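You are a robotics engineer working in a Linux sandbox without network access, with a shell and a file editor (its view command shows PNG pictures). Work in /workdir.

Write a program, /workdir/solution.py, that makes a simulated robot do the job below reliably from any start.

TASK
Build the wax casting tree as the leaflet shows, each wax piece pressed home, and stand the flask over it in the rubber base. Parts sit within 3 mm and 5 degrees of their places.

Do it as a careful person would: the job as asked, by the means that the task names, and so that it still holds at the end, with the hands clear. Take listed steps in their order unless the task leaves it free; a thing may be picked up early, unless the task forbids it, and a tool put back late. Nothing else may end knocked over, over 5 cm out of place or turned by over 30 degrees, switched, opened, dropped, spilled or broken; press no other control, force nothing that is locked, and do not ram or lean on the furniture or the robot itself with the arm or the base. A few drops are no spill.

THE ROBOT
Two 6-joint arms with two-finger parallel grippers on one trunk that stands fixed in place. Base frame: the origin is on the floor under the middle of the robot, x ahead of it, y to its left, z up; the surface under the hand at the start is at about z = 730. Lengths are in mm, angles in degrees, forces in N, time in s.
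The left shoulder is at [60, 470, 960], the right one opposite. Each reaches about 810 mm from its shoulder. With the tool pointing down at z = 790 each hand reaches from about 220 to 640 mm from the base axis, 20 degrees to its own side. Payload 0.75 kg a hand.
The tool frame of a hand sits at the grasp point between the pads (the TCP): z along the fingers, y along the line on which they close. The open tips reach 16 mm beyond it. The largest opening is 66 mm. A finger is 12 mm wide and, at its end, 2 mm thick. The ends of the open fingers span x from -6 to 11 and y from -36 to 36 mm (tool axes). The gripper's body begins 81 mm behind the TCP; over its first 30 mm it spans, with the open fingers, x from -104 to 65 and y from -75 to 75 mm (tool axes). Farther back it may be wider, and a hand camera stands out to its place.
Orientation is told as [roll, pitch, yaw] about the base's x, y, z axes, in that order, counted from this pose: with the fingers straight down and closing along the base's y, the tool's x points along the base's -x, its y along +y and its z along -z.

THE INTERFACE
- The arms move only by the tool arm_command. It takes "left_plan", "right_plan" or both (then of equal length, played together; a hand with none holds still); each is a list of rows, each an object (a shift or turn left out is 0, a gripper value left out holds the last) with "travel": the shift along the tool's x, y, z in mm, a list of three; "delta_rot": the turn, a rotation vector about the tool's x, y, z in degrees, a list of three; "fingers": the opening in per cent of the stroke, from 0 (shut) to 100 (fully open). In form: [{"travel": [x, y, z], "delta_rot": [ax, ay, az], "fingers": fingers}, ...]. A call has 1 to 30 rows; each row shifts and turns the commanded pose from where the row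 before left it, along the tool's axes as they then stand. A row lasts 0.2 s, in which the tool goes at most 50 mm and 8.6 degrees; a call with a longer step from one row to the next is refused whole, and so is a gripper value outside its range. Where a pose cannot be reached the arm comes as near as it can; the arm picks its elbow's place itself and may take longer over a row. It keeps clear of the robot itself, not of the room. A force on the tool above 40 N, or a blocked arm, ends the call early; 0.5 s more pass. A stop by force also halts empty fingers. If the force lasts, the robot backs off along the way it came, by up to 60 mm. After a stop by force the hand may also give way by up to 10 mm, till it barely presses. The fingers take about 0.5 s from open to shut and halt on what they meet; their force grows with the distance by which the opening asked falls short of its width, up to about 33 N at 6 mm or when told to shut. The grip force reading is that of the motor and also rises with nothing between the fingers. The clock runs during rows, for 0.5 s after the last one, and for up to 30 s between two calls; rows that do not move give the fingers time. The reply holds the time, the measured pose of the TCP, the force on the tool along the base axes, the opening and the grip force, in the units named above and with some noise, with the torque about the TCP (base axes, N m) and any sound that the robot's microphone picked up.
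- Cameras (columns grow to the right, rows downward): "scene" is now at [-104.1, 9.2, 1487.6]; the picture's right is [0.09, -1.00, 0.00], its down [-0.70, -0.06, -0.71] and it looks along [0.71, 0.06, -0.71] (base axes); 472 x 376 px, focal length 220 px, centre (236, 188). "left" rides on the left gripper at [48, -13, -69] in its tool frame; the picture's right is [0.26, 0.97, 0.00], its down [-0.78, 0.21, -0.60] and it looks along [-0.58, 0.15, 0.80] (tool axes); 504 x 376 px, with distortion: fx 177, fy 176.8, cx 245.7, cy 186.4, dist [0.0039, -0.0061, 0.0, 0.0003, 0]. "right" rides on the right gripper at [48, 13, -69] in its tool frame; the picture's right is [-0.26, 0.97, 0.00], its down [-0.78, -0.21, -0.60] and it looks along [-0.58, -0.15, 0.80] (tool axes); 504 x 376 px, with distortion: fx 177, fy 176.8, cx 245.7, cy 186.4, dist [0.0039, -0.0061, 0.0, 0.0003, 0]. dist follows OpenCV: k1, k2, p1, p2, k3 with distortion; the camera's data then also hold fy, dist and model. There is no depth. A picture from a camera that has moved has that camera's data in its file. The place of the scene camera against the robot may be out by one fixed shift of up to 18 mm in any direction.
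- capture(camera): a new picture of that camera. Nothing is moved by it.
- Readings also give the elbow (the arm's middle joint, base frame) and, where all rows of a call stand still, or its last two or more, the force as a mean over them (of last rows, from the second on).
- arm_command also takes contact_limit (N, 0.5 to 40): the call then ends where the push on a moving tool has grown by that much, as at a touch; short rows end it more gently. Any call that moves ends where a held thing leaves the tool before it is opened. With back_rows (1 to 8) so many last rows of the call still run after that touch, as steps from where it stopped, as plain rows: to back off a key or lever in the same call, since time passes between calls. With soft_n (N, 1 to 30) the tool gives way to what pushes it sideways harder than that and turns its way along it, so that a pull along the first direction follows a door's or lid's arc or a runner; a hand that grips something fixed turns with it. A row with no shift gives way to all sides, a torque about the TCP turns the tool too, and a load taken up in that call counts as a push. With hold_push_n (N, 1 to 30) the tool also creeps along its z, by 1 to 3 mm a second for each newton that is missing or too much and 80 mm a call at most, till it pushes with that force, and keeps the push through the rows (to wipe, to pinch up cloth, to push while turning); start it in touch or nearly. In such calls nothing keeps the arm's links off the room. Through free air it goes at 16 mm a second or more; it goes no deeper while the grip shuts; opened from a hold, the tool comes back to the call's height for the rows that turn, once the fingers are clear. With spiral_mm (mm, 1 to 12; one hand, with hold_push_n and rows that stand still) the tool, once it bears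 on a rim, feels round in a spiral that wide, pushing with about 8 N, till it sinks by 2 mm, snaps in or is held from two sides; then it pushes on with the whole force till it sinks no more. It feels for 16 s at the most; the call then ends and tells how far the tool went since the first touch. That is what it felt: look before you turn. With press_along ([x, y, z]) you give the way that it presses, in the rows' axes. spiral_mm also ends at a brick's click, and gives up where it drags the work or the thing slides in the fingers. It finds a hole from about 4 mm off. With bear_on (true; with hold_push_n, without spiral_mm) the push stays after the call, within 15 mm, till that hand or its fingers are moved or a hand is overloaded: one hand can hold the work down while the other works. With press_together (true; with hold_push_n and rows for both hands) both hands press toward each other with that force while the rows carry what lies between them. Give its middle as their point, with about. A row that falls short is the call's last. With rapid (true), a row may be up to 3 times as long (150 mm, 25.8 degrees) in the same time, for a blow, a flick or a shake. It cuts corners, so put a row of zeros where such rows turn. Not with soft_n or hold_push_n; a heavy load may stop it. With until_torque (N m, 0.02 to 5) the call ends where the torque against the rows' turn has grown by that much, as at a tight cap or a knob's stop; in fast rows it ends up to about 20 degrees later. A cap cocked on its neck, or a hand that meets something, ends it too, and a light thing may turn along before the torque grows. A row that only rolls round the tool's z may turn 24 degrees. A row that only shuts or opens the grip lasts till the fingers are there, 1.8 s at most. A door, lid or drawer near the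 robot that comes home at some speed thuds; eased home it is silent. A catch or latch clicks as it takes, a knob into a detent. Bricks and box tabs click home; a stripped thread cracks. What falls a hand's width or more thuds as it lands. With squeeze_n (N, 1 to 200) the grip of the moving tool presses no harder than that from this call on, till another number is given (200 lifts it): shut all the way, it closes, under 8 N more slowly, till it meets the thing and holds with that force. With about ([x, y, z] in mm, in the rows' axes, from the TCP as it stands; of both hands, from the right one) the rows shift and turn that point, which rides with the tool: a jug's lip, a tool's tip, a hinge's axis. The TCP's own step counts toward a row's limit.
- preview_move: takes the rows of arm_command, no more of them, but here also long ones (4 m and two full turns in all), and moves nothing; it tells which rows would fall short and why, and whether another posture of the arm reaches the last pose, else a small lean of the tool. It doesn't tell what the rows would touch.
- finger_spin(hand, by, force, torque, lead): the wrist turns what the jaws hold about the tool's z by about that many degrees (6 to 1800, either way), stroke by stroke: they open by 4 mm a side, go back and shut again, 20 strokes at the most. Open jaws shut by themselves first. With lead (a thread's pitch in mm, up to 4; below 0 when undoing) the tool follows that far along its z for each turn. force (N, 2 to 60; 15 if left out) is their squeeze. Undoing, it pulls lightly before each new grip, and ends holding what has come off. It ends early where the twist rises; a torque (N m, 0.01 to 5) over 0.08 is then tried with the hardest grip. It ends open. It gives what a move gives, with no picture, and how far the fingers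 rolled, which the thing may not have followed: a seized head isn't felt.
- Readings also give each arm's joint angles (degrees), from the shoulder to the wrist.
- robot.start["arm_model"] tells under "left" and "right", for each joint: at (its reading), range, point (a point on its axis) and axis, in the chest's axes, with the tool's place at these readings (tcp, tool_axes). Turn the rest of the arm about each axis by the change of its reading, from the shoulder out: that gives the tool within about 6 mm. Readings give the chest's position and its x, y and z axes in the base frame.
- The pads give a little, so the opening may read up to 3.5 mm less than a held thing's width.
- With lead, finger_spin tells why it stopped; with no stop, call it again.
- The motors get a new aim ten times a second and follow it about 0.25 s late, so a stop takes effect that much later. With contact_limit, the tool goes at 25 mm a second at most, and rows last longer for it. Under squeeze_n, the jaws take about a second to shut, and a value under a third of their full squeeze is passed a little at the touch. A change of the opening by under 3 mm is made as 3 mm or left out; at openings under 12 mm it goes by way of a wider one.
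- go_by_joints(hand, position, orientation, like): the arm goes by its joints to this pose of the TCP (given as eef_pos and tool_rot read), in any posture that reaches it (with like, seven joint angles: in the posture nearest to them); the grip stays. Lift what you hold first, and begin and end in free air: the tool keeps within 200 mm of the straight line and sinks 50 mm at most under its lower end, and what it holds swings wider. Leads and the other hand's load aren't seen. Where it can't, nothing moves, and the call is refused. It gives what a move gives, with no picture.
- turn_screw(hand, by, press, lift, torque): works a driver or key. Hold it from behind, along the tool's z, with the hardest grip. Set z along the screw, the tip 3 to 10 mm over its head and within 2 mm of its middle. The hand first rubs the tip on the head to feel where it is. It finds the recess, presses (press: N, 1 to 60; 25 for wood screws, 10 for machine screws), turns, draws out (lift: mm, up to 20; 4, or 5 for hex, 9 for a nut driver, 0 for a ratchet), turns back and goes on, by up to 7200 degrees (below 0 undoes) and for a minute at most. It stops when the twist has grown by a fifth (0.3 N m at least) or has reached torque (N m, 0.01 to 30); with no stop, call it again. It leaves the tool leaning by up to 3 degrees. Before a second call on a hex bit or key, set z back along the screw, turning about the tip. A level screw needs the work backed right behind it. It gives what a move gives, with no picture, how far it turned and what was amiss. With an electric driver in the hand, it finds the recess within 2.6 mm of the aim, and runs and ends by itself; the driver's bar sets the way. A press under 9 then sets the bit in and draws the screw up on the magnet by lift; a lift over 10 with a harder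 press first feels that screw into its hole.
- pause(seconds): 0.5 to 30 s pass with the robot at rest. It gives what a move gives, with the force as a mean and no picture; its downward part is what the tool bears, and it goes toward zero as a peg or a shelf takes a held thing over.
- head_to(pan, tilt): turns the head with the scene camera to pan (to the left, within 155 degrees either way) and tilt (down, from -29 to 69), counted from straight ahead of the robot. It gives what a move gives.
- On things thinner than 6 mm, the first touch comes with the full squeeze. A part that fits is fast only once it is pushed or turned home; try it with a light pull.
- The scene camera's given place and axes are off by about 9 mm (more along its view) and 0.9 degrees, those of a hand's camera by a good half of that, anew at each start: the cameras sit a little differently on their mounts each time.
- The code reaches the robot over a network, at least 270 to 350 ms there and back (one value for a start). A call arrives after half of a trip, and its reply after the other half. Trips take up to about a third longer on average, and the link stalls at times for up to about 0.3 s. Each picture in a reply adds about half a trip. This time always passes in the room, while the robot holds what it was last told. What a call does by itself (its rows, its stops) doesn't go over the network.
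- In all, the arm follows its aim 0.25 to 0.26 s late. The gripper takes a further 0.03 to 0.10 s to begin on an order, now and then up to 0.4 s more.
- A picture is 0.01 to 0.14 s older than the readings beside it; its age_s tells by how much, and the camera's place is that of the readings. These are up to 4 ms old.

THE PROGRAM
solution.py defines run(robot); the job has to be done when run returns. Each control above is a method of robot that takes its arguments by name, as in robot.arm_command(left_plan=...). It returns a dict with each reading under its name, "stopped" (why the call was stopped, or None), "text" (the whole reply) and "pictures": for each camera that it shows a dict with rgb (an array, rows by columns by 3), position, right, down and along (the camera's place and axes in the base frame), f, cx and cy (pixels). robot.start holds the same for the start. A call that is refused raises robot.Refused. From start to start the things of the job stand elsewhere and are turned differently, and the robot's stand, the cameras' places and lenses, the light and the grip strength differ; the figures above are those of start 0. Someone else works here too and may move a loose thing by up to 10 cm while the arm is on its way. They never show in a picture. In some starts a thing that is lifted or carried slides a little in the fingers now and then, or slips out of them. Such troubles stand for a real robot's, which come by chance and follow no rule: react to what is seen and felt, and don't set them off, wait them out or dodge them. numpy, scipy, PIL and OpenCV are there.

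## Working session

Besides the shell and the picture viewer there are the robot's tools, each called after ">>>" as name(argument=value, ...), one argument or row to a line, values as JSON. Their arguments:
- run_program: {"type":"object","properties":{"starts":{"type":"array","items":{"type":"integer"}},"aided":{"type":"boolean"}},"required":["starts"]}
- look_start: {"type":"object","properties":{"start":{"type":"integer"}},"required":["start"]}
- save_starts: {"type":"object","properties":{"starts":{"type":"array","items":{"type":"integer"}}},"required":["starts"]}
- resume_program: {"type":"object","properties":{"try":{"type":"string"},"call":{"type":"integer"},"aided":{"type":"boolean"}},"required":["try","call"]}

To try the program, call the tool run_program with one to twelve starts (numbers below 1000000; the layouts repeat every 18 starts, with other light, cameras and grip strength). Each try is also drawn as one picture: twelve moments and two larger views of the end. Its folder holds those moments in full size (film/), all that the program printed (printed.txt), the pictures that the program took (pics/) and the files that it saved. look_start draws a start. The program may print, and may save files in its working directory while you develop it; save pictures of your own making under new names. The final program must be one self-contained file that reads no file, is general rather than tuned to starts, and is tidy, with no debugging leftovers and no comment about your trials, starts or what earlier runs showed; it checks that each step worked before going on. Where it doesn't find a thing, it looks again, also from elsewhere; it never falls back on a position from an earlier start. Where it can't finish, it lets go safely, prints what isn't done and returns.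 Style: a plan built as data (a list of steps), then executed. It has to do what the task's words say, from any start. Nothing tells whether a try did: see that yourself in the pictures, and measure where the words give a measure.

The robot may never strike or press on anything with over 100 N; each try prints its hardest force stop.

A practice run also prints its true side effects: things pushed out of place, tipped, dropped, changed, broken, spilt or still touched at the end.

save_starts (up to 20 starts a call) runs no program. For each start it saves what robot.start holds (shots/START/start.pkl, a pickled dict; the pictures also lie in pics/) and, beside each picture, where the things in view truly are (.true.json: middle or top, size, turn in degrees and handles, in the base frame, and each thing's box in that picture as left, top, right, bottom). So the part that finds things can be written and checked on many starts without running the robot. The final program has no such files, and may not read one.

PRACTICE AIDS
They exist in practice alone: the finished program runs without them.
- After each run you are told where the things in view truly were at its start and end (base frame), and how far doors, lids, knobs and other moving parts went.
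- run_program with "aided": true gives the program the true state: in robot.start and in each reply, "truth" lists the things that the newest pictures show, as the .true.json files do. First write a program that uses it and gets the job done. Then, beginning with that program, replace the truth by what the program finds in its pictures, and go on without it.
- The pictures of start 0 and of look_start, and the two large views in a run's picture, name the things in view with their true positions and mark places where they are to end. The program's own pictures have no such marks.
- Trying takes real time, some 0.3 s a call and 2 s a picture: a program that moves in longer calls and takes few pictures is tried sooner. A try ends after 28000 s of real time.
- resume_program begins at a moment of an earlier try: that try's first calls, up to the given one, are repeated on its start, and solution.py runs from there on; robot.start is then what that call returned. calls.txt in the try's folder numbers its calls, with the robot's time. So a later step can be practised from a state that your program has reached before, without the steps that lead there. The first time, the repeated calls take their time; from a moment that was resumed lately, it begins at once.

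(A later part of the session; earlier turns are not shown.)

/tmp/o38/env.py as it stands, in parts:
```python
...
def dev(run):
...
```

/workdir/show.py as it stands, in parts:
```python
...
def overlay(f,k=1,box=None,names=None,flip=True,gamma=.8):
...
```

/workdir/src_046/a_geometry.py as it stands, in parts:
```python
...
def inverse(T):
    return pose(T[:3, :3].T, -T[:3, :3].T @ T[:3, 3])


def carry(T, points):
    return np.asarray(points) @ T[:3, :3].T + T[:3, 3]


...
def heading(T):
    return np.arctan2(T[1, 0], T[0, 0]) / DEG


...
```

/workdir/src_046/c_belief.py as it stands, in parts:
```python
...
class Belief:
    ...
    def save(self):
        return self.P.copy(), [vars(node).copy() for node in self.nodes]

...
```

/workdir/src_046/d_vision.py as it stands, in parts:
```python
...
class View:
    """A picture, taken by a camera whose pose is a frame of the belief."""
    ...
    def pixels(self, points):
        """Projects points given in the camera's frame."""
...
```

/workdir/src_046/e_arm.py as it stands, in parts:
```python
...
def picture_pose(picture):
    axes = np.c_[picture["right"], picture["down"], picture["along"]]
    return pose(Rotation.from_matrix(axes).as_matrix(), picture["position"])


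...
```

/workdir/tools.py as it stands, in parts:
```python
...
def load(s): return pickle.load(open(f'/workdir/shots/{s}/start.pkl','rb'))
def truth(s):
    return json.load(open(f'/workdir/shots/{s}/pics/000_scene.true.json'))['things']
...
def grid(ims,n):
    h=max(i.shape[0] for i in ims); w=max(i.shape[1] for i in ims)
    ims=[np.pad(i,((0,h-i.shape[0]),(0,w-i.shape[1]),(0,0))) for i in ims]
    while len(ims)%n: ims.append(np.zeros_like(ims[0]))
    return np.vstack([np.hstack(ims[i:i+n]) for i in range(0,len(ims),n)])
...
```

View /workdir/v/sheet.png

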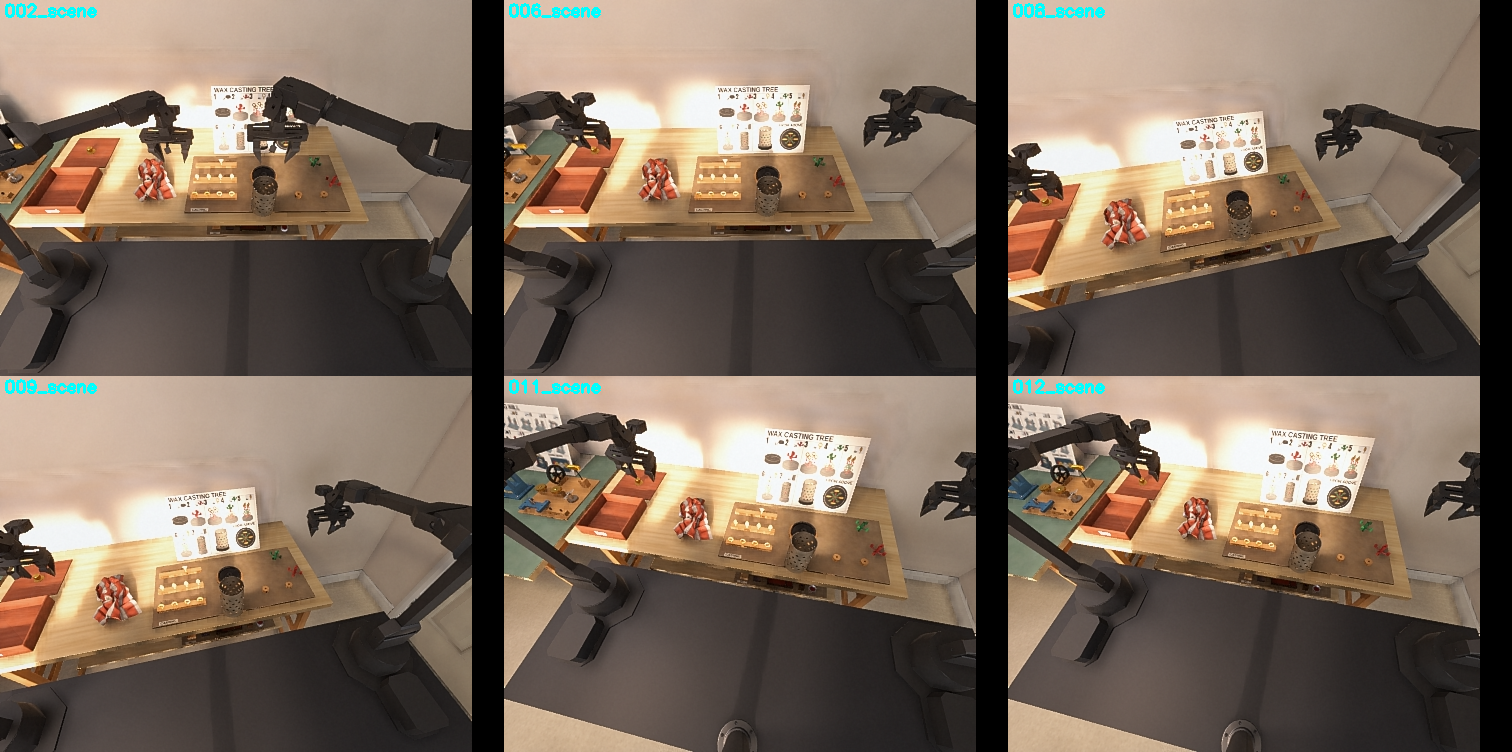

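```bash
cd /workdir; cat tools.py; grep -n "least" src/*.py; cat > t130.py <<'E'
from env import *
D=dev('048_start191')
ims=[]
for f in D['fits']:
    print(f['call'],f['ok'],f['sup'][:3],[ (n,T[:3,3].round(0),round(heading(T),1)) for n,T in f['poses'] if n=='board'])
E
python t130.py; cat show.py
```

```text
import pickle, json, numpy as np, cv2
from PIL import Image
def load(s): return pickle.load(open(f'/workdir/shots/{s}/start.pkl','rb'))
def truth(s):
    return json.load(open(f'/workdir/shots/{s}/pics/000_scene.true.json'))['things']
def up(im,k,box=None):
    if box: im=im[box[1]:box[3],box[0]:box[2]]
    return cv2.resize(im,None,fx=k,fy=k,interpolation=cv2.INTER_CUBIC)
def save(name,im): Image.fromarray(im).save('/workdir/v/'+name+'.png')
def rot(im): return np.ascontiguousarray(im[::-1,::-1])
def rd(p): return np.array(Image.open(p).convert('RGB'))
def grid(ims,n):
    h=max(i.shape[0] for i in ims); w=max(i.shape[1] for i in ims)
    ims=[np.pad(i,((0,h-i.shape[0]),(0,w-i.shape[1]),(0,0))) for i in ims]
    while len(ims)%n: ims.append(np.zeros_like(ims[0]))
    return np.vstack([np.hstack(ims[i:i+n]) for i in range(0,len(ims),n)])
def plot(series,w=500,h=260,title='',line=True):
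    im=np.full((h,w,3),255,np.uint8)
    X=np.concatenate([s[0] for s in series]);Y=np.concatenate([s[1] for s in series])
    x0,x1,y0,y1=X.min(),X.max()+1e-9,Y.min(),Y.max()+1e-9
    f=lambda x,y:(int(45+(x-x0)/(x1-x0)*(w-55)),int(h-20-(y-y0)/(y1-y0)*(h-40)))
    for y in np.linspace(y0,y1,5):
        cv2.line(im,f(x0,y),f(x1,y),(225,225,225));cv2.putText(im,'%.2f'%y,(0,f(x0,y)[1]),0,.38,(0,0,0))
    for x in np.linspace(x0,x1,5): cv2.putText(im,'%.1f'%x,(f(x,y0)[0]-15,h-5),0,.38,(0,0,0))
    for s,c in zip(series,[(220,0,0),(0,0,220),(0,150,0),(200,0,200),(0,160,160),(160,120,0)]*5):
        P=[f(x,y) for x,y in zip(*s)]
        for p in P: cv2.circle(im,p,2,c,-1)
        if line:
            for a,b in zip(P,P[1:]): cv2.line(im,a,b,c)
    cv2.putText(im,title,(50,12),0,.45,(0,0,0))
    return im
src/c_belief.py:88:    support: the share of its outline found in the last picture, of which `least` is needed to accept it.
src/c_belief.py:96:        self.placed, self.least = False, {"flask": 0.3, "board": 0.5}.get(name, 0.4)
src/d_vision.py:210:        if any(body.support < body.least for body in needed):
src/g_motion.py:151:    The cost is a function of the camera's positions, and floor is the least height of the hand.
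src/h_search.py:181:    if body.support < body.least + 0.04 or body.samples < 60 or carry(body.T, body.shape.corners)[:, 2].min() < -14:
src/i_grasp.py:127:    """The least clearance of the hand on its way down to a tool pose."""
src/i_grasp.py:133:    """The least clearance of the open hand on its way to a grip; that to the thing itself counts double."""
src/i_grasp.py:151:    """The index with the least sum of a known cost and an extra one that is dear to work out."""
src/j_handle.py:104:            clear &= body.samples < 40 or body.support > body.least + 0.1 and body.footing > 0.45
0 True [('finger', 0.77, 70), ('finger', 0.73, 64)] []
0 True [('finger', 0.76, 62), ('finger', 0.95, 65)] []
5 False [('board', 0.14, 290), ('base', 0.29, 32), ('ring', 0.13, 18)] [('board', array([ 522., -132.,  739.]), np.float64(0.0))]
8 False [('board', 0.44, 300), ('base', 0.8, 30), ('ring', 0.57, 21)] [('board', array([ 522., -111.,  739.]), np.float64(4.0))]
11 False [('board', 0.47, 279), ('base', 0.6, 32), ('ring', 0.18, 17)] [('board', array([ 529., -132.,  739.]), np.float64(0.0))]
14 False [('board', 0.22, 285), ('base', 0.4, 37), ('ring', 0.01, 25)] [('board', array([ 522., -132.,  739.]), np.float64(0.0))]
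17 False [('board', 0.45, 281), ('base', 0.84, 34), ('ring', 0.39, 20)] [('board', array([ 522., -132.,  739.]), np.float64(0.0))]
20 False [('board', 0.32, 285), ('base', 0.37, 23), ('ring', 0.16, 19)] [('board', array([ 522., -132.,  739.]), np.float64(0.0))]
from env import *
def overlay(f,k=1,box=None,names=None,flip=True,gamma=.8):
    im=(255*(f['rgb']/255)**gamma).astype(np.uint8);im=cv2.resize(im,None,fx=k,fy=k,interpolation=cv2.INTER_CUBIC)
    for n,P,w in f['pts']:
        if names is not None and n not in names: continue
        for p,x in zip(P,w): cv2.circle(im,tuple(np.round(((p+.5)*k-.5)*8).astype(int).tolist()),4 if k<2 else 6,(0,255,255) if x>.4 else (255,0,255),-1,cv2.LINE_AA,3)
    if box is not None:
        im=np.pad(im,((600,600),(600,600),(0,0)));b=(np.array(box)*k+600).astype(int);im=im[b[1]:b[3],b[0]:b[2]]
    im=rot(im) if flip and f['rgb'].shape[1]>480 else np.ascontiguousarray(im)
    cv2.putText(im,'%s %s %s'%(f['call'],f['note'],'' if f['ok'] else 'FAIL'),(4,14),0,.45,(255,255,255))
    return im
def around(f,name,k=3,r=60,**kw):
    P=[p for n,p,w in f['pts'] if n==name];c=max(P,key=len).mean(0) if P else np.array([246,215])
    return overlay(f,k,np.r_[c-r,c+r].round(),**kw)
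def summary(f): return '%s %s ok=%d t=%.2f sur=%.0f '%(f['call'],f['note'],f['ok'],f['t'],f['sur'])+' '.join('%s:%.2f/%d'%s for s in f['sup'])
```

```bash
cd /workdir; cat src/c_belief.py; cat > t131.py <<'E'
from env import *
import os
rows=[]
for p in sorted(glob.glob('runs/04[0-8]_start*/dev.pkl'))+sorted(glob.glob('runs/03[5-9]_start*/dev.pkl')):
    run=p.split('/')[1]
    try: D=dev(run)
    except Exception as e: continue
    fs=[f for f in D['fits'] if f['rgb'].shape[1]==472 and f['sup'] and f['sup'][0][0]=='board'][:1]
    if not fs: continue
    f=fs[0];pic=D['log'][f['call']][2]['pictures']['scene'];v=View(pic,None)
    hn=[View(D['log'][0][2]['pictures'][h],None).noise for h in('left','right')]
    print(run,f['ok'],f['sup'][:2],'noise %.1f'%v.noise,np.round(hn,1),'mean',f['rgb'][150:215,190:350].mean((0,1)).round())
E
python t131.py
```

```text
# -------------------------------------------------------------------------------------- belief

class Belief:
    """The covariance of all that is uncertain. Each node owns some entries of the error state."""

    def __init__(self):
        self.nodes, self.P = [], np.zeros((0, 0))

    def add(self, node, sigma):
        self.nodes.append(node)
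        self.P = block_diag(self.P, np.diag(sigma ** 2))
        return slice(len(self.P) - len(sigma), len(self.P))

    def save(self):
        return self.P.copy(), [vars(node).copy() for node in self.nodes]

    def restore(self, saved):
        self.P = saved[0].copy()
        for node, state in zip(self.nodes, saved[1]):
            vars(node).update(state)

    def root(self):
        values, vectors = np.linalg.eigh(self.P)
        return vectors * np.sqrt(np.maximum(values, 0))

    def correct(self, x, P):
        for node in self.nodes:
            node.absorb(x[node.slot])
        self.P = (P + P.T) / 2

    def measure(self, H, error, sigma):
        gain = self.P @ H.T @ np.linalg.inv(H @ self.P @ H.T + np.diag(sigma ** 2))
        self.correct(gain @ error, self.P - gain @ H @ self.P)


class Frame:
    """A pose on a parent frame; with sigma it is uncertain and part of the belief."""

    def __init__(self, belief, parent, T, sigma=None):
        self.belief, self.parent, self.T = belief, parent, T
        self.slot = None if sigma is None else belief.add(self, sigma)

    def absorb(self, x):
        self.T = self.T @ twist(x)

    def world(self, x=None):
        T = self.T if x is None or self.slot is None else self.T @ twist(x[self.slot])
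        return self.parent.world(x) @ T if self.parent else T

    @property
    def position(self):
        return self.world()[:3, 3]

    def jacobian(self):
        """The twist of this frame, in the world's axes, for each entry of the error state."""
        J = self.parent.jacobian() if self.parent else np.zeros((6, len(self.belief.P)))
        if self.slot is not None:
            J[:, self.slot] += adjoint(self.world())
        return J

    def loosen(self, sigma, at=np.eye(4)):
        """Allows for an unknown movement, told in the axes of the local pose `at`."""
        A = adjoint(at) * sigma
        self.belief.P[self.slot, self.slot] += A @ A.T

    def reset(self, parent, T, sigma, at=np.eye(4)):
        self.parent, self.T = parent, T
        self.belief.P[self.slot, :] = self.belief.P[:, self.slot] = 0
        self.loosen(sigma, at)

    def attach(self, parent):
        """Hands the frame over to another parent without moving it."""
        T, F = self.world(), np.eye(len(self.belief.P))
        F[self.slot] = adjoint(inverse(T)) @ (self.jacobian() - parent.jacobian())
        self.belief.P = F @ self.belief.P @ F.T
        self.parent, self.T = parent, inverse(parent.world()) @ T

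    def pin(self, T, sigma, at=np.eye(4)):
        """Takes the pose on the parent to be T, as firmly as sigma says in the axes of `at`."""
        H = np.zeros((6, len(self.belief.P)))
        H[:, self.slot] = adjoint(inverse(at))
        self.belief.measure(H, untwist(inverse(self.T @ at) @ T @ at), sigma)


class Body(Frame):
    """A solid at a frame.

    support: the share of its outline found in the last picture, of which `least` is needed to accept it.
    footing: the same for its peg alone.
    """

    def __init__(self, belief, name, shape, parent, T, sigma=None):
        super().__init__(belief, parent, T, sigma)
        self.name, self.shape = name, shape
        self.support = self.footing = self.samples = self.misses = 0
        self.placed, self.least = False, {"flask": 0.3, "board": 0.5}.get(name, 0.4)

    @property
    def middle(self):
        return carry(self.world(), self.shape.middle)


040_start57 True [('board', 0.6, 273), ('base', 0.88, 28)] noise 1.7 [1.6 1.5] mean [136. 105.  85.]
040_start62 True [('board', 0.77, 323), ('base', 0.84, 30)] noise 1.5 [1.5 1.5] mean [108.  87.  67.]
040_start64 True [('board', 0.6, 265), ('base', 0.77, 36)] noise 1.5 [1.5 1.7] mean [117.  97.  76.]
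040_start66 True [('board', 0.73, 292), ('base', 0.75, 31)] noise 1.5 [1.5 1.5] mean [109.  86.  65.]
041_start108 True [('board', 0.82, 300), ('base', 0.82, 33)] noise 1.5 [1.5 1.7] mean [106.  86.  68.]
041_start109 True [('board', 0.84, 272), ('base', 0.92, 28)] noise 1.5 [1.5 1.5] mean [108.  87.  68.]
041_start111 True [('board', 0.6, 330), ('base', 0.79, 28)] noise 1.5 [2.2 2.1] mean [118.  89.  67.]
041_start112 True [('board', 0.71, 281), ('base', 0.75, 31)] noise 1.5 [1.5 1.5] mean [110.  89.  62.]
041_start114 True [('board', 0.72, 283), ('base', 0.88, 27)] noise 1.5 [1.5 1.5] mean [109.  79.  54.]
041_start115 True [('board', 0.8, 270), ('base', 0.81, 30)] noise 1.5 [1.6 1.5] mean [100.  76.  54.]
041_start117 True [('board', 0.79, 284), ('base', 0.86, 39)] noise 1.5 [1.9 1.5] mean [115.  91.  71.]
041_start118 True [('board', 0.65, 314), ('base', 0.83, 34)] noise 1.6 [1.5 1.5] mean [97. 78. 60.]
041_start119 True [('board', 0.69, 316), ('base', 0.73, 32)] noise 1.7 [1.5 1.5] mean [127.  95.  66.]
041_start121 True [('board', 0.68, 292), ('base', 0.9, 35)] noise 1.7 [1.5 1.5] mean [93. 72. 53.]
041_start123 True [('board', 0.7, 254), ('base', 0.64, 30)] noise 1.5 [1.8 1.8] mean [118.  86.  61.]
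041_start125 True [('board', 0.66, 280), ('base', 0.71, 33)] noise 1.7 [1.5 1.5] mean [109.  89.  73.]
042_start126 True [('board', 0.78, 262), ('base', 0.88, 27)] noise 1.5 [1.5 1.5] mean [123.  95.  73.]
042_start127 True [('board', 0.71, 332), ('base', 0.83, 33)] noise 1.7 [1.5 1.5] mean [126.  96.  71.]
042_start128 True [('board', 0.71, 301), ('base', 0.79, 36)] noise 1.5 [2.  1.6] mean [112.  85.  61.]
042_start130 True [('board', 0.71, 248), ('base', 0.57, 32)] noise 1.5 [1.5 1.8] mean [119.  87.  63.]
042_start131 False [('board', 0.27, 332), ('base', 0.45, 37)] noise 1.5 [1.5 1.5] mean [170. 133. 103.]
042_start132 True [('board', 0.65, 293), ('base', 0.86, 32)] noise 1.6 [2.1 1.5] mean [135. 109.  84.]
042_start133 True [('board', 0.77, 234), ('base', 0.88, 27)] noise 1.5 [1.5 1.5] mean [89. 75. 56.]
042_start134 True [('board', 0.68, 295), ('base', 0.77, 39)] noise 1.8 [1.5 1.5] mean [115.  88.  67.]
042_start137 True [('board', 0.75, 246), ('base', 0.72, 31)] noise 1.5 [1.6 1.5] mean [98. 77. 52.]
042_start138 True [('board', 0.88, 275), ('base', 0.86, 36)] noise 1.5 [1.5 1.5] mean [133. 108.  82.]
042_start140 True [('board', 0.66, 344), ('base', 0.89, 39)] noise 1.5 [1.5 1.5] mean [122.  98.  74.]
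042_start142 True [('board', 0.7, 259), ('base', 0.89, 28)] noise 1.6 [1.7 1.5] mean [99. 80. 62.]
043_start142 True [('board', 0.74, 262), ('base', 0.78, 32)] noise 1.6 [1.7 1.5] mean [100.  80.  62.]
043_start144 True [('board', 0.66, 274), ('base', 0.81, 28)] noise 1.5 [1.9 1.5] mean [117.  90.  69.]
043_start145 True [('board', 0.77, 277), ('base', 0.93, 27)] noise 1.5 [1.5 1.7] mean [101.  80.  58.]
043_start147 True [('board', 0.78, 278), ('base', 0.83, 32)] noise 1.5 [1.5 1.5] mean [103.  84.  70.]
043_start149 True [('board', 0.68, 328), ('base', 0.74, 35)] noise 1.5 [1.5 1.5] mean [128. 103.  82.]
043_start150 True [('board', 0.7, 281), ('base', 0.82, 40)] noise 1.8 [1.5 1.5] mean [94. 72. 54.]
043_start151 True [('board', 0.76, 300), ('base', 0.78, 40)] noise 1.5 [2.  1.9] mean [112.  82.  58.]
043_start153 True [('board', 0.78, 278), ('base', 0.77, 29)] noise 1.7 [1.6 1.9] mean [150. 122.  96.]
043_start157 True [('board', 0.69, 321), ('base', 0.82, 33)] noise 1.5 [2.1 1.5] mean [138. 120. 104.]
043_start159 True [('board', 0.77, 251), ('base', 0.6, 28)] noise 1.5 [1.5 2. ] mean [104.  83.  63.]
043_start160 True [('board', 0.79, 274), ('base', 0.76, 33)] noise 1.5 [1.5 1.5] mean [129. 103.  76.]
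043_start161 True [('board', 0.65, 336), ('base', 0.88, 36)] noise 1.8 [1.5 1.5] mean [105.  80.  63.]Traceback (most recent call last):
  File "/workdir/t131.py", line 11, in <module>
    hn=[View(D['log'][0][2]['pictures'][h],None).noise for h in('left','right')]
             ~~~~~~~~~~~~~~~~~~~~~~~~~~^^^
KeyError: 'left'
```

```bash
cd /workdir; cat > t132.py <<'E'
from show import *
D=dev('048_start191');ims=[]
for f in D['fits'][2:5]:
    c=np.vstack([p for n,p,w in f['pts']]).mean(0);b=np.r_[c-[95,45],c+[95,45]].round()
    ims+=[overlay(f,4,b,names=[],gamma=1),overlay(f,4,b,gamma=1)]
    print(View(D['log'][f['call']][2]['pictures']['scene'],None).noise)
D=dev('042_start131');f=D['fits'][2]
c=np.vstack([p for n,p,w in f['pts']]).mean(0);b=np.r_[c-[95,45],c+[95,45]].round()
ims+=[overlay(f,4,b,names=[],gamma=1),overlay(f,4,b,gamma=1)]
save('a',grid(ims,2))
E
python t132.py
```

```text
1.5
1.5
1.5
```

View /workdir/v/a.png

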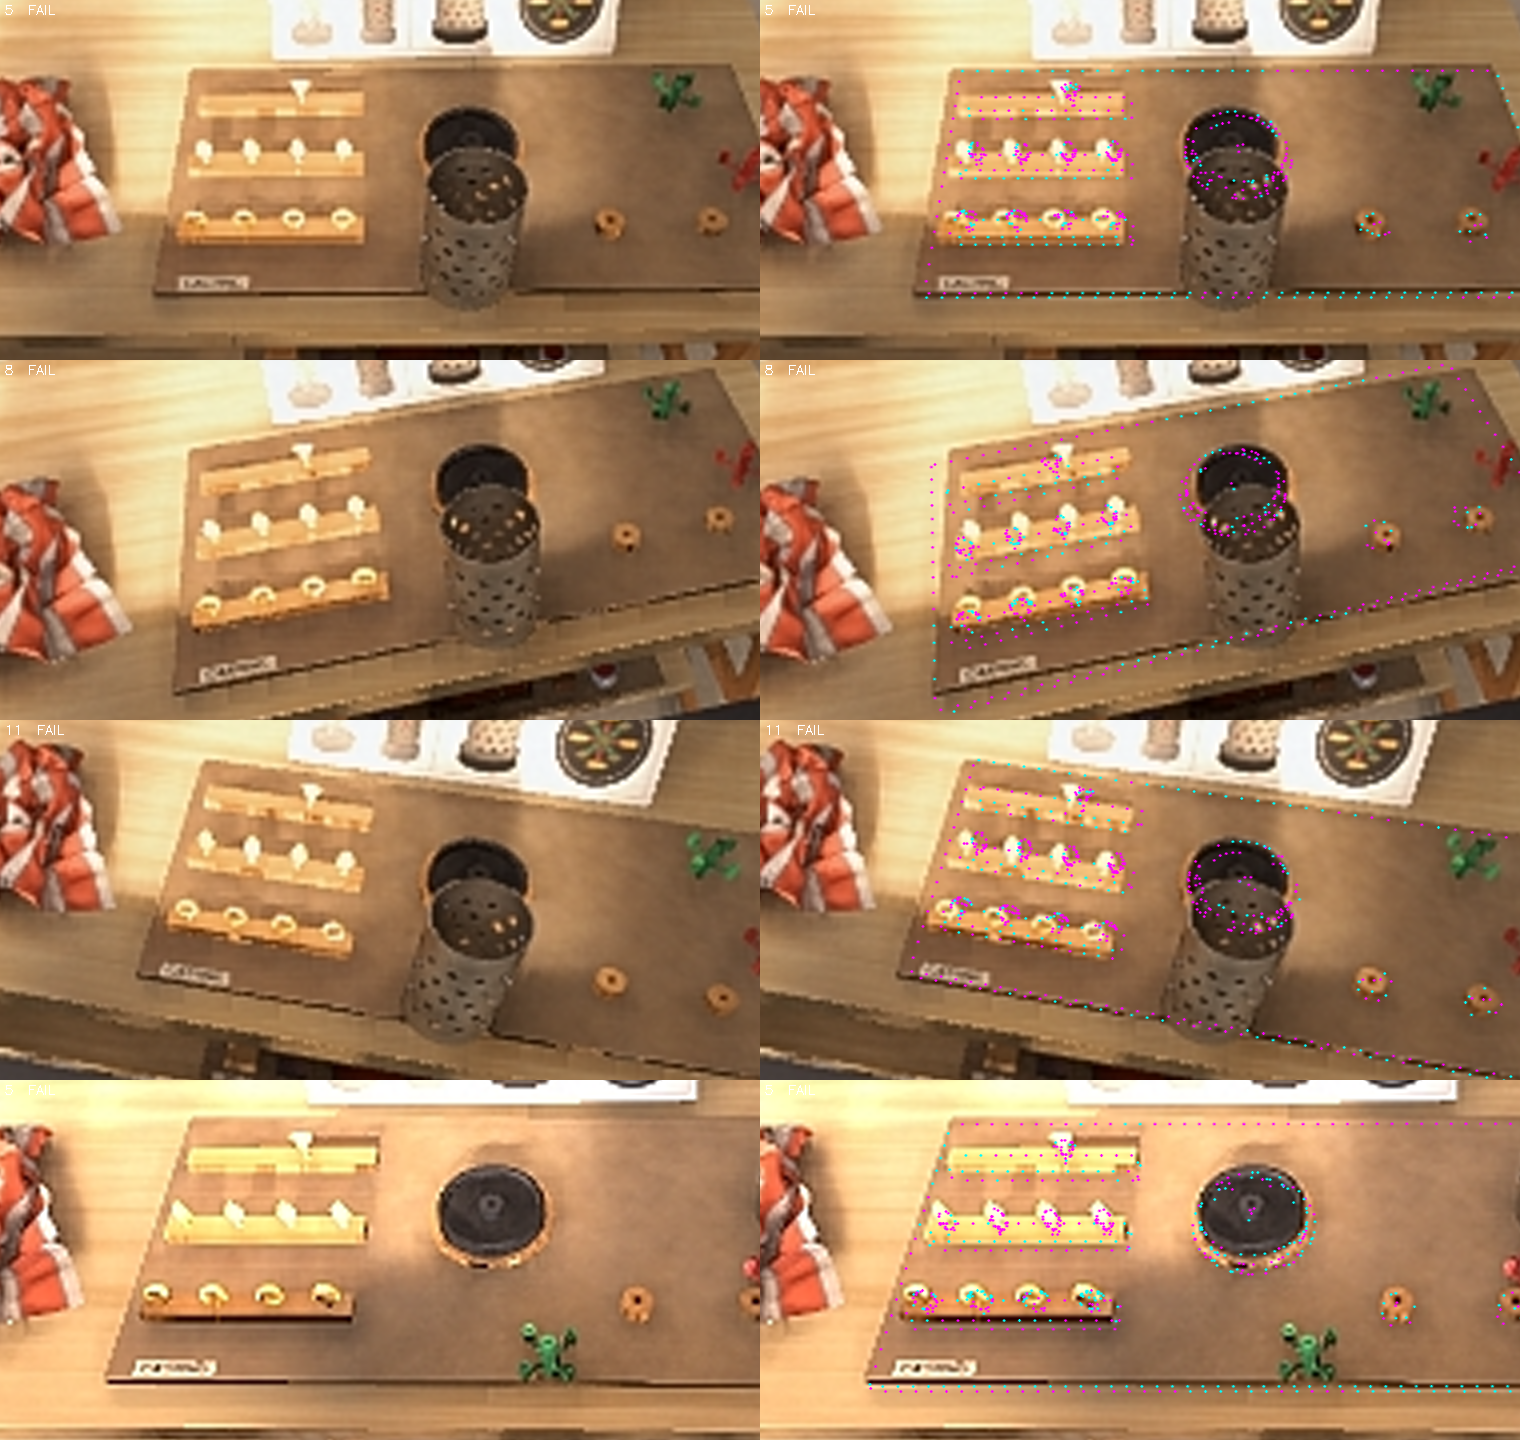

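```bash
cd /workdir; cat > t133.py <<'E'
from show import *
D=dev('048_start191');im=D['fits'][2]['rgb']
c=np.vstack([p for n,p,w in D['fits'][2]['pts']]).mean(0);o=(c-[95,45]).round().astype(int)
def px(im,o,x,y): return im[o[1]+y//4,o[0]+x//4]
for n,x,y in [('leaf',204,150),('leaf',251,150),('leaf',298,150),('leaf',344,150),('fan',300,88),('rack',230,105),('rack',275,165),('rack',270,230),('board',270,195),('board',270,130),('board',600,150),('table',100,60),('table',130,200),('leaflet',420,20)]: print(n,px(im,o,x,y))
D=dev('042_start131');im=D['fits'][2]['rgb']
c=np.vstack([p for n,p,w in D['fits'][2]['pts']]).mean(0);o=(c-[95,45]).round().astype(int)
for n,x,y in [('leaf',234,135),('leaf',286,135),('fan',300,60),('rack',250,78),('rack',260,150),('rack',240,228),('board',270,185),('board',410,185),('board',650,150),('table',100,60),('table',130,200)]: print(n,px(im,o,x,y))
im=rd('runs/047_start191/pics/134_right.png')
save('a',np.hstack([up(rot(im),4,(60,190,340,350))]))
im=rot(im)
for y in range(232,270,3): print(' '.join('%3d,%3d,%3d'%tuple(im[y,x]) for x in range(256,288,3)))
E
python t133.py; ls shots | wc -l; ls shots | tr '\n' ' '
```

```text
leaf [254 245 218]
leaf [253 244 213]
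leaf [255 242 213]
leaf [254 245 213]
fan [255 245 208]
rack [239 184 113]
rack [242 183 110]
rack [238 169  97]
board [207 152 104]
board [185 129  81]
board [151 112  78]
table [233 185 129]
table [238 199 142]
leaflet [244 247 247]
leaf [255 255 230]
leaf [255 255 236]
fan [255 255 231]
rack [250 235 136]
rack [255 237 139]
rack [239 159  97]
board [226 164 118]
board [201 148 106]
board [176 130  98]
table [252 225 153]
table [255 205 143]
156,139,126 192,175,158 185,158,132 116,100, 89  30, 19, 13  53, 42, 36  58, 45, 38  72, 57, 46 121, 97, 67 202,190,163 187,172,158
125, 99, 74 187,169,152 151,116, 87 196,174,154 203,187,170  55, 42, 32 111, 95, 83 184,163,146 165,140,113 219,208,175 189,170,152
114, 72, 28 182,159,140 151,115, 84 180,149,118 174,153,132 180,155,135 170,145,124 165,139,117 151,122, 85 222,207,170 112, 84, 59
123, 78, 26 155,124, 96 177,145,115 150,101, 45 134,104, 71 136,104, 75 134, 99, 70 127, 93, 60 194,179,135 179,162,130 122, 92, 66
115, 70, 19  91, 53, 17 120, 87, 60 136, 89, 38 198,155, 85 156,126, 72 147,123, 80 206,193,144 212,198,162 121, 89, 59 124, 93, 65
119, 74, 22 106, 66, 30 125, 89, 61 127, 90, 61 129, 90, 46 198,186,136 203,200,167 131,105, 67 119, 86, 56 117, 85, 59 113, 83, 58
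136, 89, 28 121, 85, 52 124, 90, 61 130, 93, 62 130, 95, 54 209,208,172 209,211,193 116, 86, 53 116, 86, 62 113, 84, 61 111, 82, 58
199,162, 91 131, 91, 54 167,121, 82 185,135, 90 164,118, 72 200,191,152 204,196,166 112, 79, 51 107, 78, 55 105, 78, 56 106, 78, 57
218,191,121 171,121, 69 173,125, 75 193,149, 95 200,163,106 206,198,155 186,167,128 122, 89, 61 113, 82, 57 109, 80, 57 105, 78, 57
184,125, 68 174,120, 62 208,176,118 203,172,114 201,167,108 211,203,164 185,162,126 133, 99, 69 128, 95, 66 117, 87, 61 105, 78, 54
194,139, 76 189,137, 76 202,172,114 201,171,113 200,166,107 191,164,113 141,108, 71 140,104, 72 137,103, 72 130, 97, 68 122, 90, 64
192,138, 76 192,146, 86 199,172,115 205,176,121 204,168,114 194,157,107 147,111, 74 148,112, 78 145,110, 77 138,104, 72 132, 98, 68
188,138, 81 189,149, 97 172,139, 94 161,123, 79 162,120, 81 164,122, 83 160,121, 82 157,119, 82 153,116, 81 142,107, 73 132, 97, 64
18
0 1 10 11 12 13 14 15 16 17 2 3 4 5 6 7 8 9 
```

View /workdir/v/a.png

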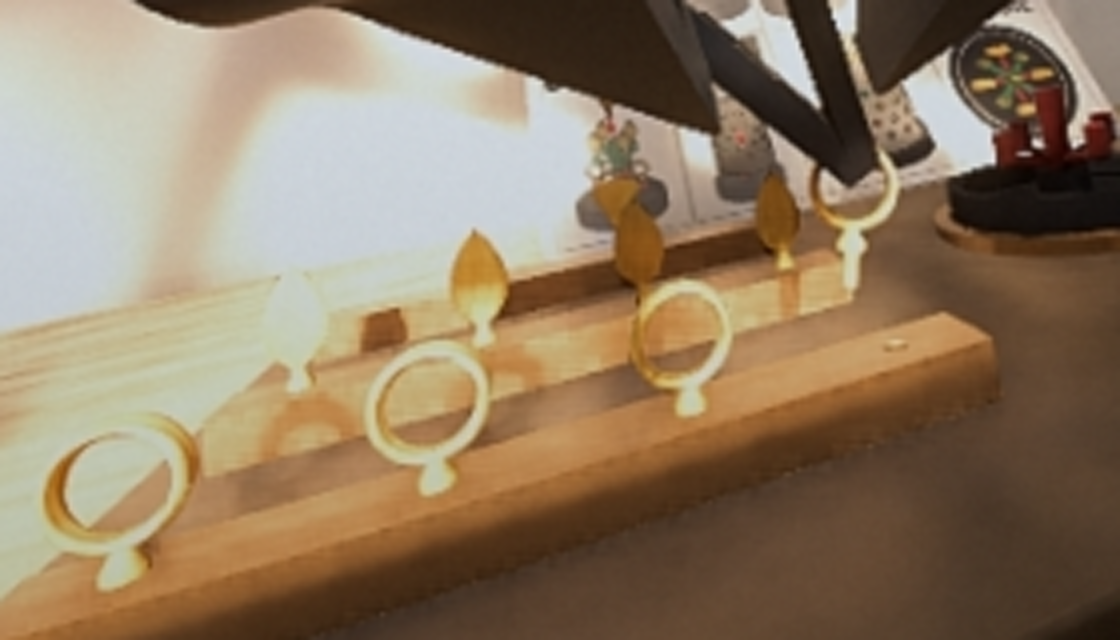

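>>> save_starts(
  starts=[200,201,202,203,204,205,206,207,208,209,210,211,212,213,214,215,216,217,218,219],
)

```text
shots/200: start.pkl, pics/000_scene.true.json, pics/000_right.true.json, pics/000_left.true.json
shots/201: start.pkl, pics/000_scene.true.json, pics/000_right.true.json, pics/000_left.true.json
shots/202: start.pkl, pics/000_scene.true.json, pics/000_right.true.json, pics/000_left.true.json
shots/203: start.pkl, pics/000_scene.true.json, pics/000_right.true.json, pics/000_left.true.json
shots/204: start.pkl, pics/000_scene.true.json, pics/000_right.true.json, pics/000_left.true.json
shots/205: start.pkl, pics/000_scene.true.json, pics/000_right.true.json, pics/000_left.true.json
shots/206: start.pkl, pics/000_scene.true.json, pics/000_right.true.json, pics/000_left.true.json
shots/207: start.pkl, pics/000_scene.true.json, pics/000_right.true.json, pics/000_left.true.json
shots/208: start.pkl, pics/000_scene.true.json, pics/000_right.true.json, pics/000_left.true.json
shots/209: start.pkl, pics/000_scene.true.json, pics/000_right.true.json, pics/000_left.true.json
shots/210: start.pkl, pics/000_scene.true.json, pics/000_right.true.json, pics/000_left.true.json
shots/211: start.pkl, pics/000_scene.true.json, pics/000_right.true.json, pics/000_left.true.json
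shots/212: start.pkl, pics/000_scene.true.json, pics/000_right.true.json, pics/000_left.true.json
shots/213: start.pkl, pics/000_scene.true.json, pics/000_right.true.json, pics/000_left.true.json
shots/214: start.pkl, pics/000_scene.true.json, pics/000_right.true.json, pics/000_left.true.json
shots/215: start.pkl, pics/000_scene.true.json, pics/000_right.true.json, pics/000_left.true.json
shots/216: start.pkl, pics/000_scene.true.json, pics/000_right.true.json, pics/000_left.true.json
shots/217: start.pkl, pics/000_scene.true.json, pics/000_right.true.json, pics/000_left.true.json
shots/218: start.pkl, pics/000_scene.true.json, pics/000_right.true.json, pics/000_left.true.json
shots/219: start.pkl, pics/000_scene.true.json, pics/000_right.true.json, pics/000_left.true.json
```

>>> save_starts(
  starts=[220,221,222,223,224,225,226,227,228,229,230,231,232,233,234,235,236,237,238,239],
)

```text
shots/220: start.pkl, pics/000_scene.true.json, pics/000_right.true.json, pics/000_left.true.json
shots/221: start.pkl, pics/000_scene.true.json, pics/000_right.true.json, pics/000_left.true.json
shots/222: start.pkl, pics/000_scene.true.json, pics/000_right.true.json, pics/000_left.true.json
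shots/223: start.pkl, pics/000_scene.true.json, pics/000_right.true.json, pics/000_left.true.json
shots/224: start.pkl, pics/000_scene.true.json, pics/000_right.true.json, pics/000_left.true.json
shots/225: start.pkl, pics/000_scene.true.json, pics/000_right.true.json, pics/000_left.true.json
shots/226: start.pkl, pics/000_scene.true.json, pics/000_right.true.json, pics/000_left.true.json
shots/227: start.pkl, pics/000_scene.true.json, pics/000_right.true.json, pics/000_left.true.json
shots/228: start.pkl, pics/000_scene.true.json, pics/000_right.true.json, pics/000_left.true.json
shots/229: start.pkl, pics/000_scene.true.json, pics/000_right.true.json, pics/000_left.true.json
shots/230: start.pkl, pics/000_scene.true.json, pics/000_right.true.json, pics/000_left.true.json
shots/231: start.pkl, pics/000_scene.true.json, pics/000_right.true.json, pics/000_left.true.json
shots/232: start.pkl, pics/000_scene.true.json, pics/000_right.true.json, pics/000_left.true.json
shots/233: start.pkl, pics/000_scene.true.json, pics/000_right.true.json, pics/000_left.true.json
shots/234: start.pkl, pics/000_scene.true.json, pics/000_right.true.json, pics/000_left.true.json
shots/235: start.pkl, pics/000_scene.true.json, pics/000_right.true.json, pics/000_left.true.json
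shots/236: start.pkl, pics/000_scene.true.json, pics/000_right.true.json, pics/000_left.true.json
shots/237: start.pkl, pics/000_scene.true.json, pics/000_right.true.json, pics/000_left.true.json
shots/238: start.pkl, pics/000_scene.true.json, pics/000_right.true.json, pics/000_left.true.json
shots/239: start.pkl, pics/000_scene.true.json, pics/000_right.true.json, pics/000_left.true.json
```

>>> save_starts(
  starts=[240,241,242,243,244,245,246,247,248,249,250,251,252,253,254,255,256,257,258,259],
)

```text
shots/240: start.pkl, pics/000_scene.true.json, pics/000_right.true.json, pics/000_left.true.json
shots/241: start.pkl, pics/000_scene.true.json, pics/000_right.true.json, pics/000_left.true.json
shots/242: start.pkl, pics/000_scene.true.json, pics/000_right.true.json, pics/000_left.true.json
shots/243: start.pkl, pics/000_scene.true.json, pics/000_right.true.json, pics/000_left.true.json
shots/244: start.pkl, pics/000_scene.true.json, pics/000_right.true.json, pics/000_left.true.json
shots/245: start.pkl, pics/000_scene.true.json, pics/000_right.true.json, pics/000_left.true.json
shots/246: start.pkl, pics/000_scene.true.json, pics/000_right.true.json, pics/000_left.true.json
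shots/247: start.pkl, pics/000_scene.true.json, pics/000_right.true.json, pics/000_left.true.json
shots/248: start.pkl, pics/000_scene.true.json, pics/000_right.true.json, pics/000_left.true.json
shots/249: start.pkl, pics/000_scene.true.json, pics/000_right.true.json, pics/000_left.true.json
shots/250: start.pkl, pics/000_scene.true.json, pics/000_right.true.json, pics/000_left.true.json
shots/251: start.pkl, pics/000_scene.true.json, pics/000_right.true.json, pics/000_left.true.json
shots/252: start.pkl, pics/000_scene.true.json, pics/000_right.true.json, pics/000_left.true.json
shots/253: start.pkl, pics/000_scene.true.json, pics/000_right.true.json, pics/000_left.true.json
shots/254: start.pkl, pics/000_scene.true.json, pics/000_right.true.json, pics/000_left.true.json
shots/255: start.pkl, pics/000_scene.true.json, pics/000_right.true.json, pics/000_left.true.json
shots/256: start.pkl, pics/000_scene.true.json, pics/000_right.true.json, pics/000_left.true.json
shots/257: start.pkl, pics/000_scene.true.json, pics/000_right.true.json, pics/000_left.true.json
shots/258: start.pkl, pics/000_scene.true.json, pics/000_right.true.json, pics/000_left.true.json
shots/259: start.pkl, pics/000_scene.true.json, pics/000_right.true.json, pics/000_left.true.json
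```

```bash
cd /workdir; cat > t134.py <<'E'
from env import *
from tools import load,truth
ims=[]
for s in range(200,260):
    S=load(s);p=S['pictures']['scene'];T=truth(s)
    b=[t for t in T if 'board' in t['name']] or [t for t in T if 'base' in t['name']]
    if not b: print(s,'none');continue
    m=np.array(b[0]['middle']);v=View(p,None);c=v.pixels(carry(inverse(picture_pose(p)),m)).round().astype(int)
    im=np.pad(p['rgb'],((100,100),(100,100),(0,0)))[c[1]+55:c[1]+140,c[0]+5:c[0]+195];im=cv2.resize(im,None,fx=1.35,fy=1.35,interpolation=cv2.INTER_CUBIC)
    cv2.putText(im,str(s),(2,12),0,.5,(0,255,255),2);ims.append(im)
save('a',grid(ims,6))
E
python t134.py
```

```text
Traceback (most recent call last):
  File "/workdir/t134.py", line 8, in <module>
    m=np.array(b[0]['middle']);v=View(p,None);c=v.pixels(carry(inverse(picture_pose(p)),m)).round().astype(int)
               ~~~~^^^^^^^^^^
KeyError: 'middle'
```

View /workdir/v/a.png

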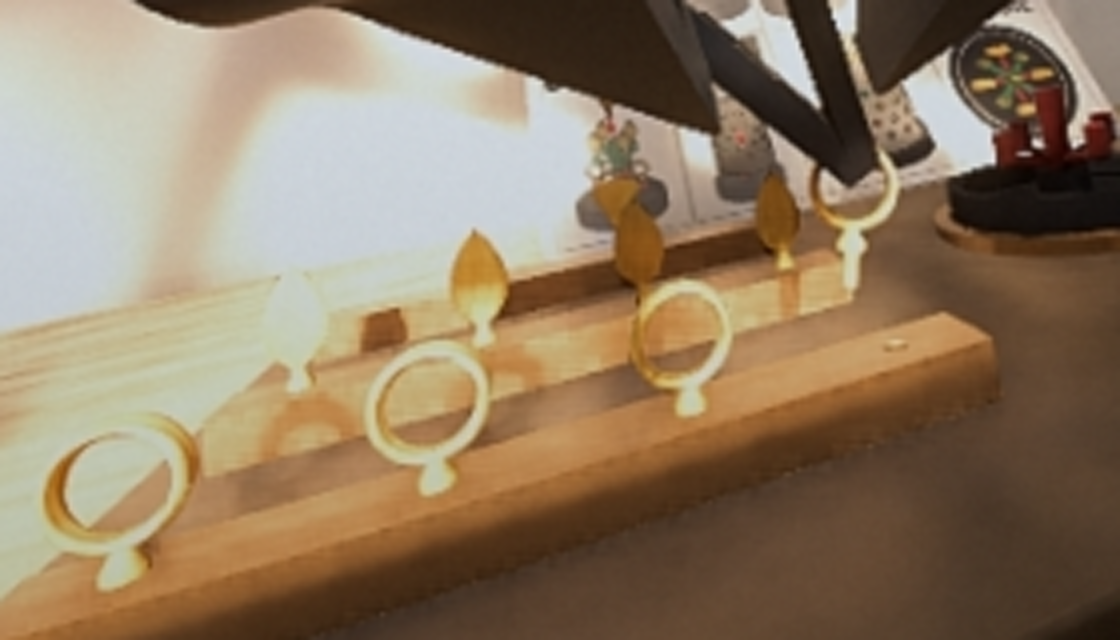

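```bash
cd /workdir; python - <<'E'
from tools import truth
print(truth(200)[:2])
E
sed -i "s/m=np.array(b\[0\]\['middle'\])/m=np.array([v for k,v in b[0].items() if k in('middle','top','at','position','centre','middle_mm') or 'middle' in k][0])/" t134.py; python t134.py
```

```text
[{'name': 'steel casting flask', 'centre': [416.0, -229.0, 809.0], 'size': [89.0, 89.0, 140.0], 'yaw': 153.0, 'tilt': 0, 'foot_top_z': [739.0, 879.0], 'box': [250, 161, 274, 199]}, {'name': 'red wax tier', 'centre': [309.0, -81.0, 762.0], 'size': [64.0, 64.0, 46.0], 'yaw': 108.0, 'tilt': 0, 'foot_top_z': [739.0, 784.0], 'box': [224, 206, 238, 220]}]
```

View /workdir/v/a.png

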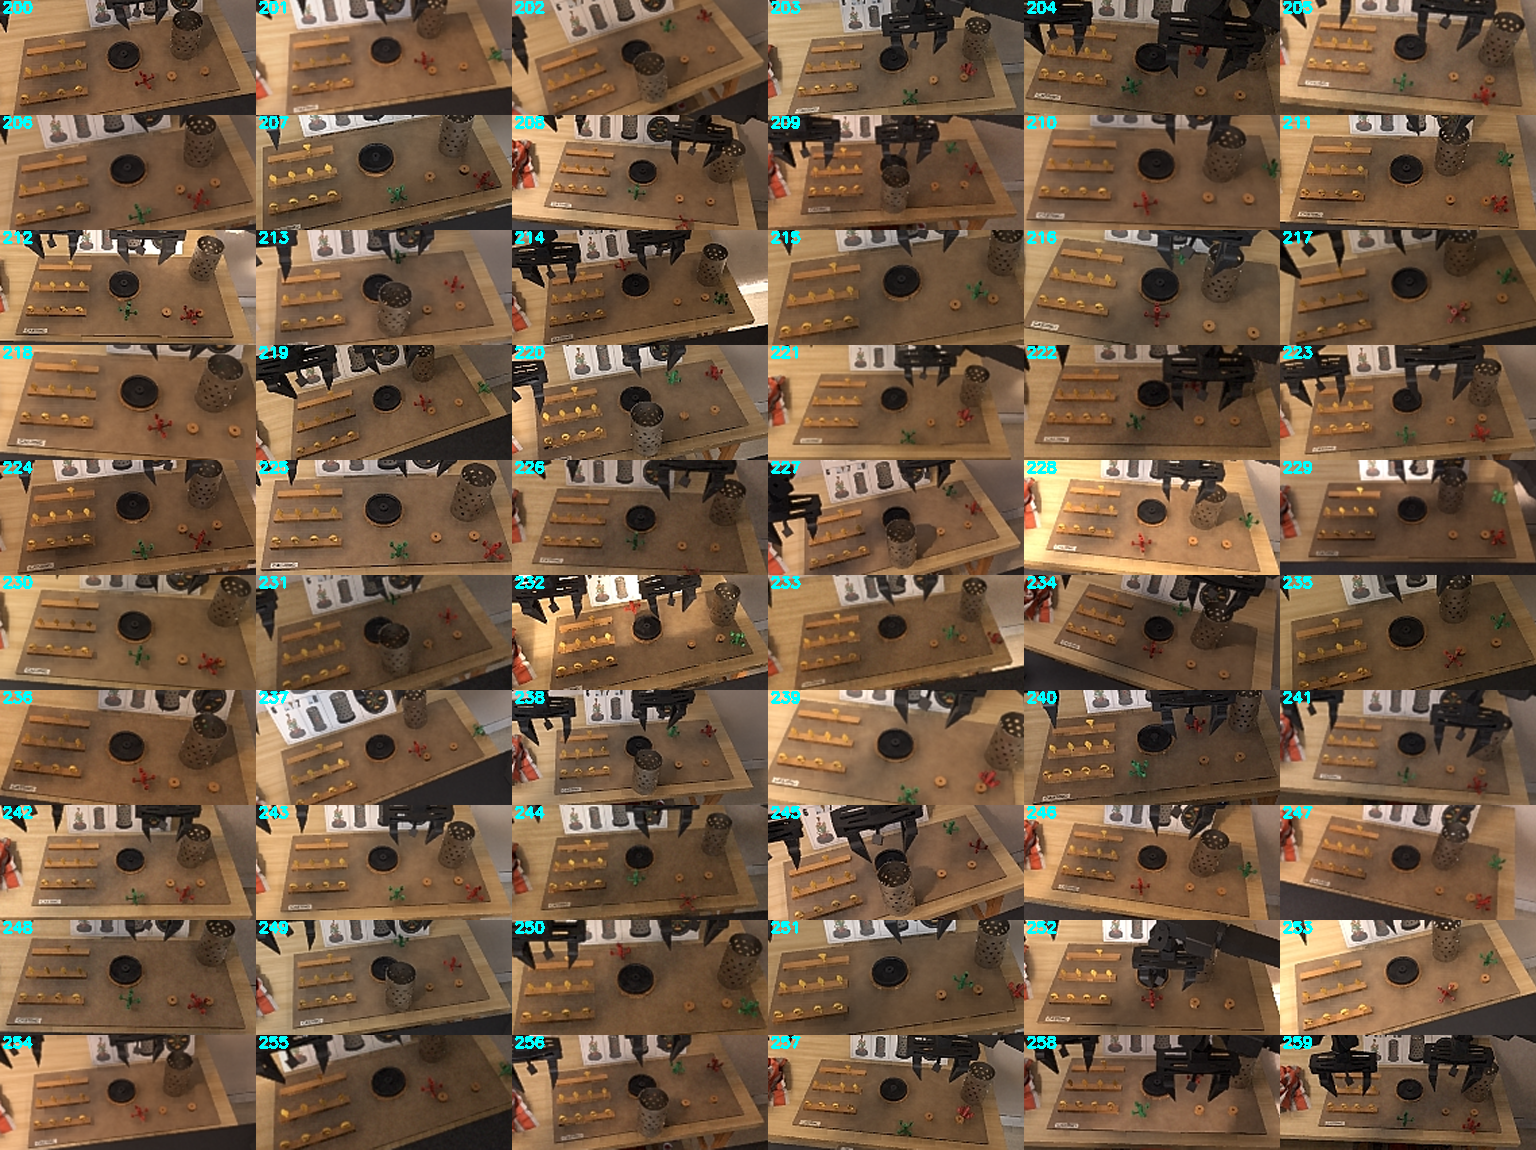

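>>> save_starts(
  starts=[260,261,262,263,264,265,266,267,268,269,270,271,272,273,274,275,276,277,278,279],
)

```text
shots/260: start.pkl, pics/000_scene.true.json, pics/000_right.true.json, pics/000_left.true.json
shots/261: start.pkl, pics/000_scene.true.json, pics/000_right.true.json, pics/000_left.true.json
shots/262: start.pkl, pics/000_scene.true.json, pics/000_right.true.json, pics/000_left.true.json
shots/263: start.pkl, pics/000_scene.true.json, pics/000_right.true.json, pics/000_left.true.json
shots/264: start.pkl, pics/000_scene.true.json, pics/000_right.true.json, pics/000_left.true.json
shots/265: start.pkl, pics/000_scene.true.json, pics/000_right.true.json, pics/000_left.true.json
shots/266: start.pkl, pics/000_scene.true.json, pics/000_right.true.json, pics/000_left.true.json
shots/267: start.pkl, pics/000_scene.true.json, pics/000_right.true.json, pics/000_left.true.json
shots/268: start.pkl, pics/000_scene.true.json, pics/000_right.true.json, pics/000_left.true.json
shots/269: start.pkl, pics/000_scene.true.json, pics/000_right.true.json, pics/000_left.true.json
shots/270: start.pkl, pics/000_scene.true.json, pics/000_right.true.json, pics/000_left.true.json
shots/271: start.pkl, pics/000_scene.true.json, pics/000_right.true.json, pics/000_left.true.json
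shots/272: start.pkl, pics/000_scene.true.json, pics/000_right.true.json, pics/000_left.true.json
shots/273: start.pkl, pics/000_scene.true.json, pics/000_right.true.json, pics/000_left.true.json
shots/274: start.pkl, pics/000_scene.true.json, pics/000_right.true.json, pics/000_left.true.json
shots/275: start.pkl, pics/000_scene.true.json, pics/000_right.true.json, pics/000_left.true.json
shots/276: start.pkl, pics/000_scene.true.json, pics/000_right.true.json, pics/000_left.true.json
shots/277: start.pkl, pics/000_scene.true.json, pics/000_right.true.json, pics/000_left.true.json
shots/278: start.pkl, pics/000_scene.true.json, pics/000_right.true.json, pics/000_left.true.json
shots/279: start.pkl, pics/000_scene.true.json, pics/000_right.true.json, pics/000_left.true.json
```

>>> save_starts(
  starts=[280,281,282,283,284,285,286,287,288,289,290,291,292,293,294,295,296,297,298,299],
)

```text
shots/280: start.pkl, pics/000_scene.true.json, pics/000_right.true.json, pics/000_left.true.json
shots/281: start.pkl, pics/000_scene.true.json, pics/000_right.true.json, pics/000_left.true.json
shots/282: start.pkl, pics/000_scene.true.json, pics/000_right.true.json, pics/000_left.true.json
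shots/283: start.pkl, pics/000_scene.true.json, pics/000_right.true.json, pics/000_left.true.json
shots/284: start.pkl, pics/000_scene.true.json, pics/000_right.true.json, pics/000_left.true.json
shots/285: start.pkl, pics/000_scene.true.json, pics/000_right.true.json, pics/000_left.true.json
shots/286: start.pkl, pics/000_scene.true.json, pics/000_right.true.json, pics/000_left.true.json
shots/287: start.pkl, pics/000_scene.true.json, pics/000_right.true.json, pics/000_left.true.json
shots/288: start.pkl, pics/000_scene.true.json, pics/000_right.true.json, pics/000_left.true.json
shots/289: start.pkl, pics/000_scene.true.json, pics/000_right.true.json, pics/000_left.true.json
shots/290: start.pkl, pics/000_scene.true.json, pics/000_right.true.json, pics/000_left.true.json
shots/291: start.pkl, pics/000_scene.true.json, pics/000_right.true.json, pics/000_left.true.json
shots/292: start.pkl, pics/000_scene.true.json, pics/000_right.true.json, pics/000_left.true.json
shots/293: start.pkl, pics/000_scene.true.json, pics/000_right.true.json, pics/000_left.true.json
shots/294: start.pkl, pics/000_scene.true.json, pics/000_right.true.json, pics/000_left.true.json
shots/295: start.pkl, pics/000_scene.true.json, pics/000_right.true.json, pics/000_left.true.json
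shots/296: start.pkl, pics/000_scene.true.json, pics/000_right.true.json, pics/000_left.true.json
shots/297: start.pkl, pics/000_scene.true.json, pics/000_right.true.json, pics/000_left.true.json
shots/298: start.pkl, pics/000_scene.true.json, pics/000_right.true.json, pics/000_left.true.json
shots/299: start.pkl, pics/000_scene.true.json, pics/000_right.true.json, pics/000_left.true.json
```

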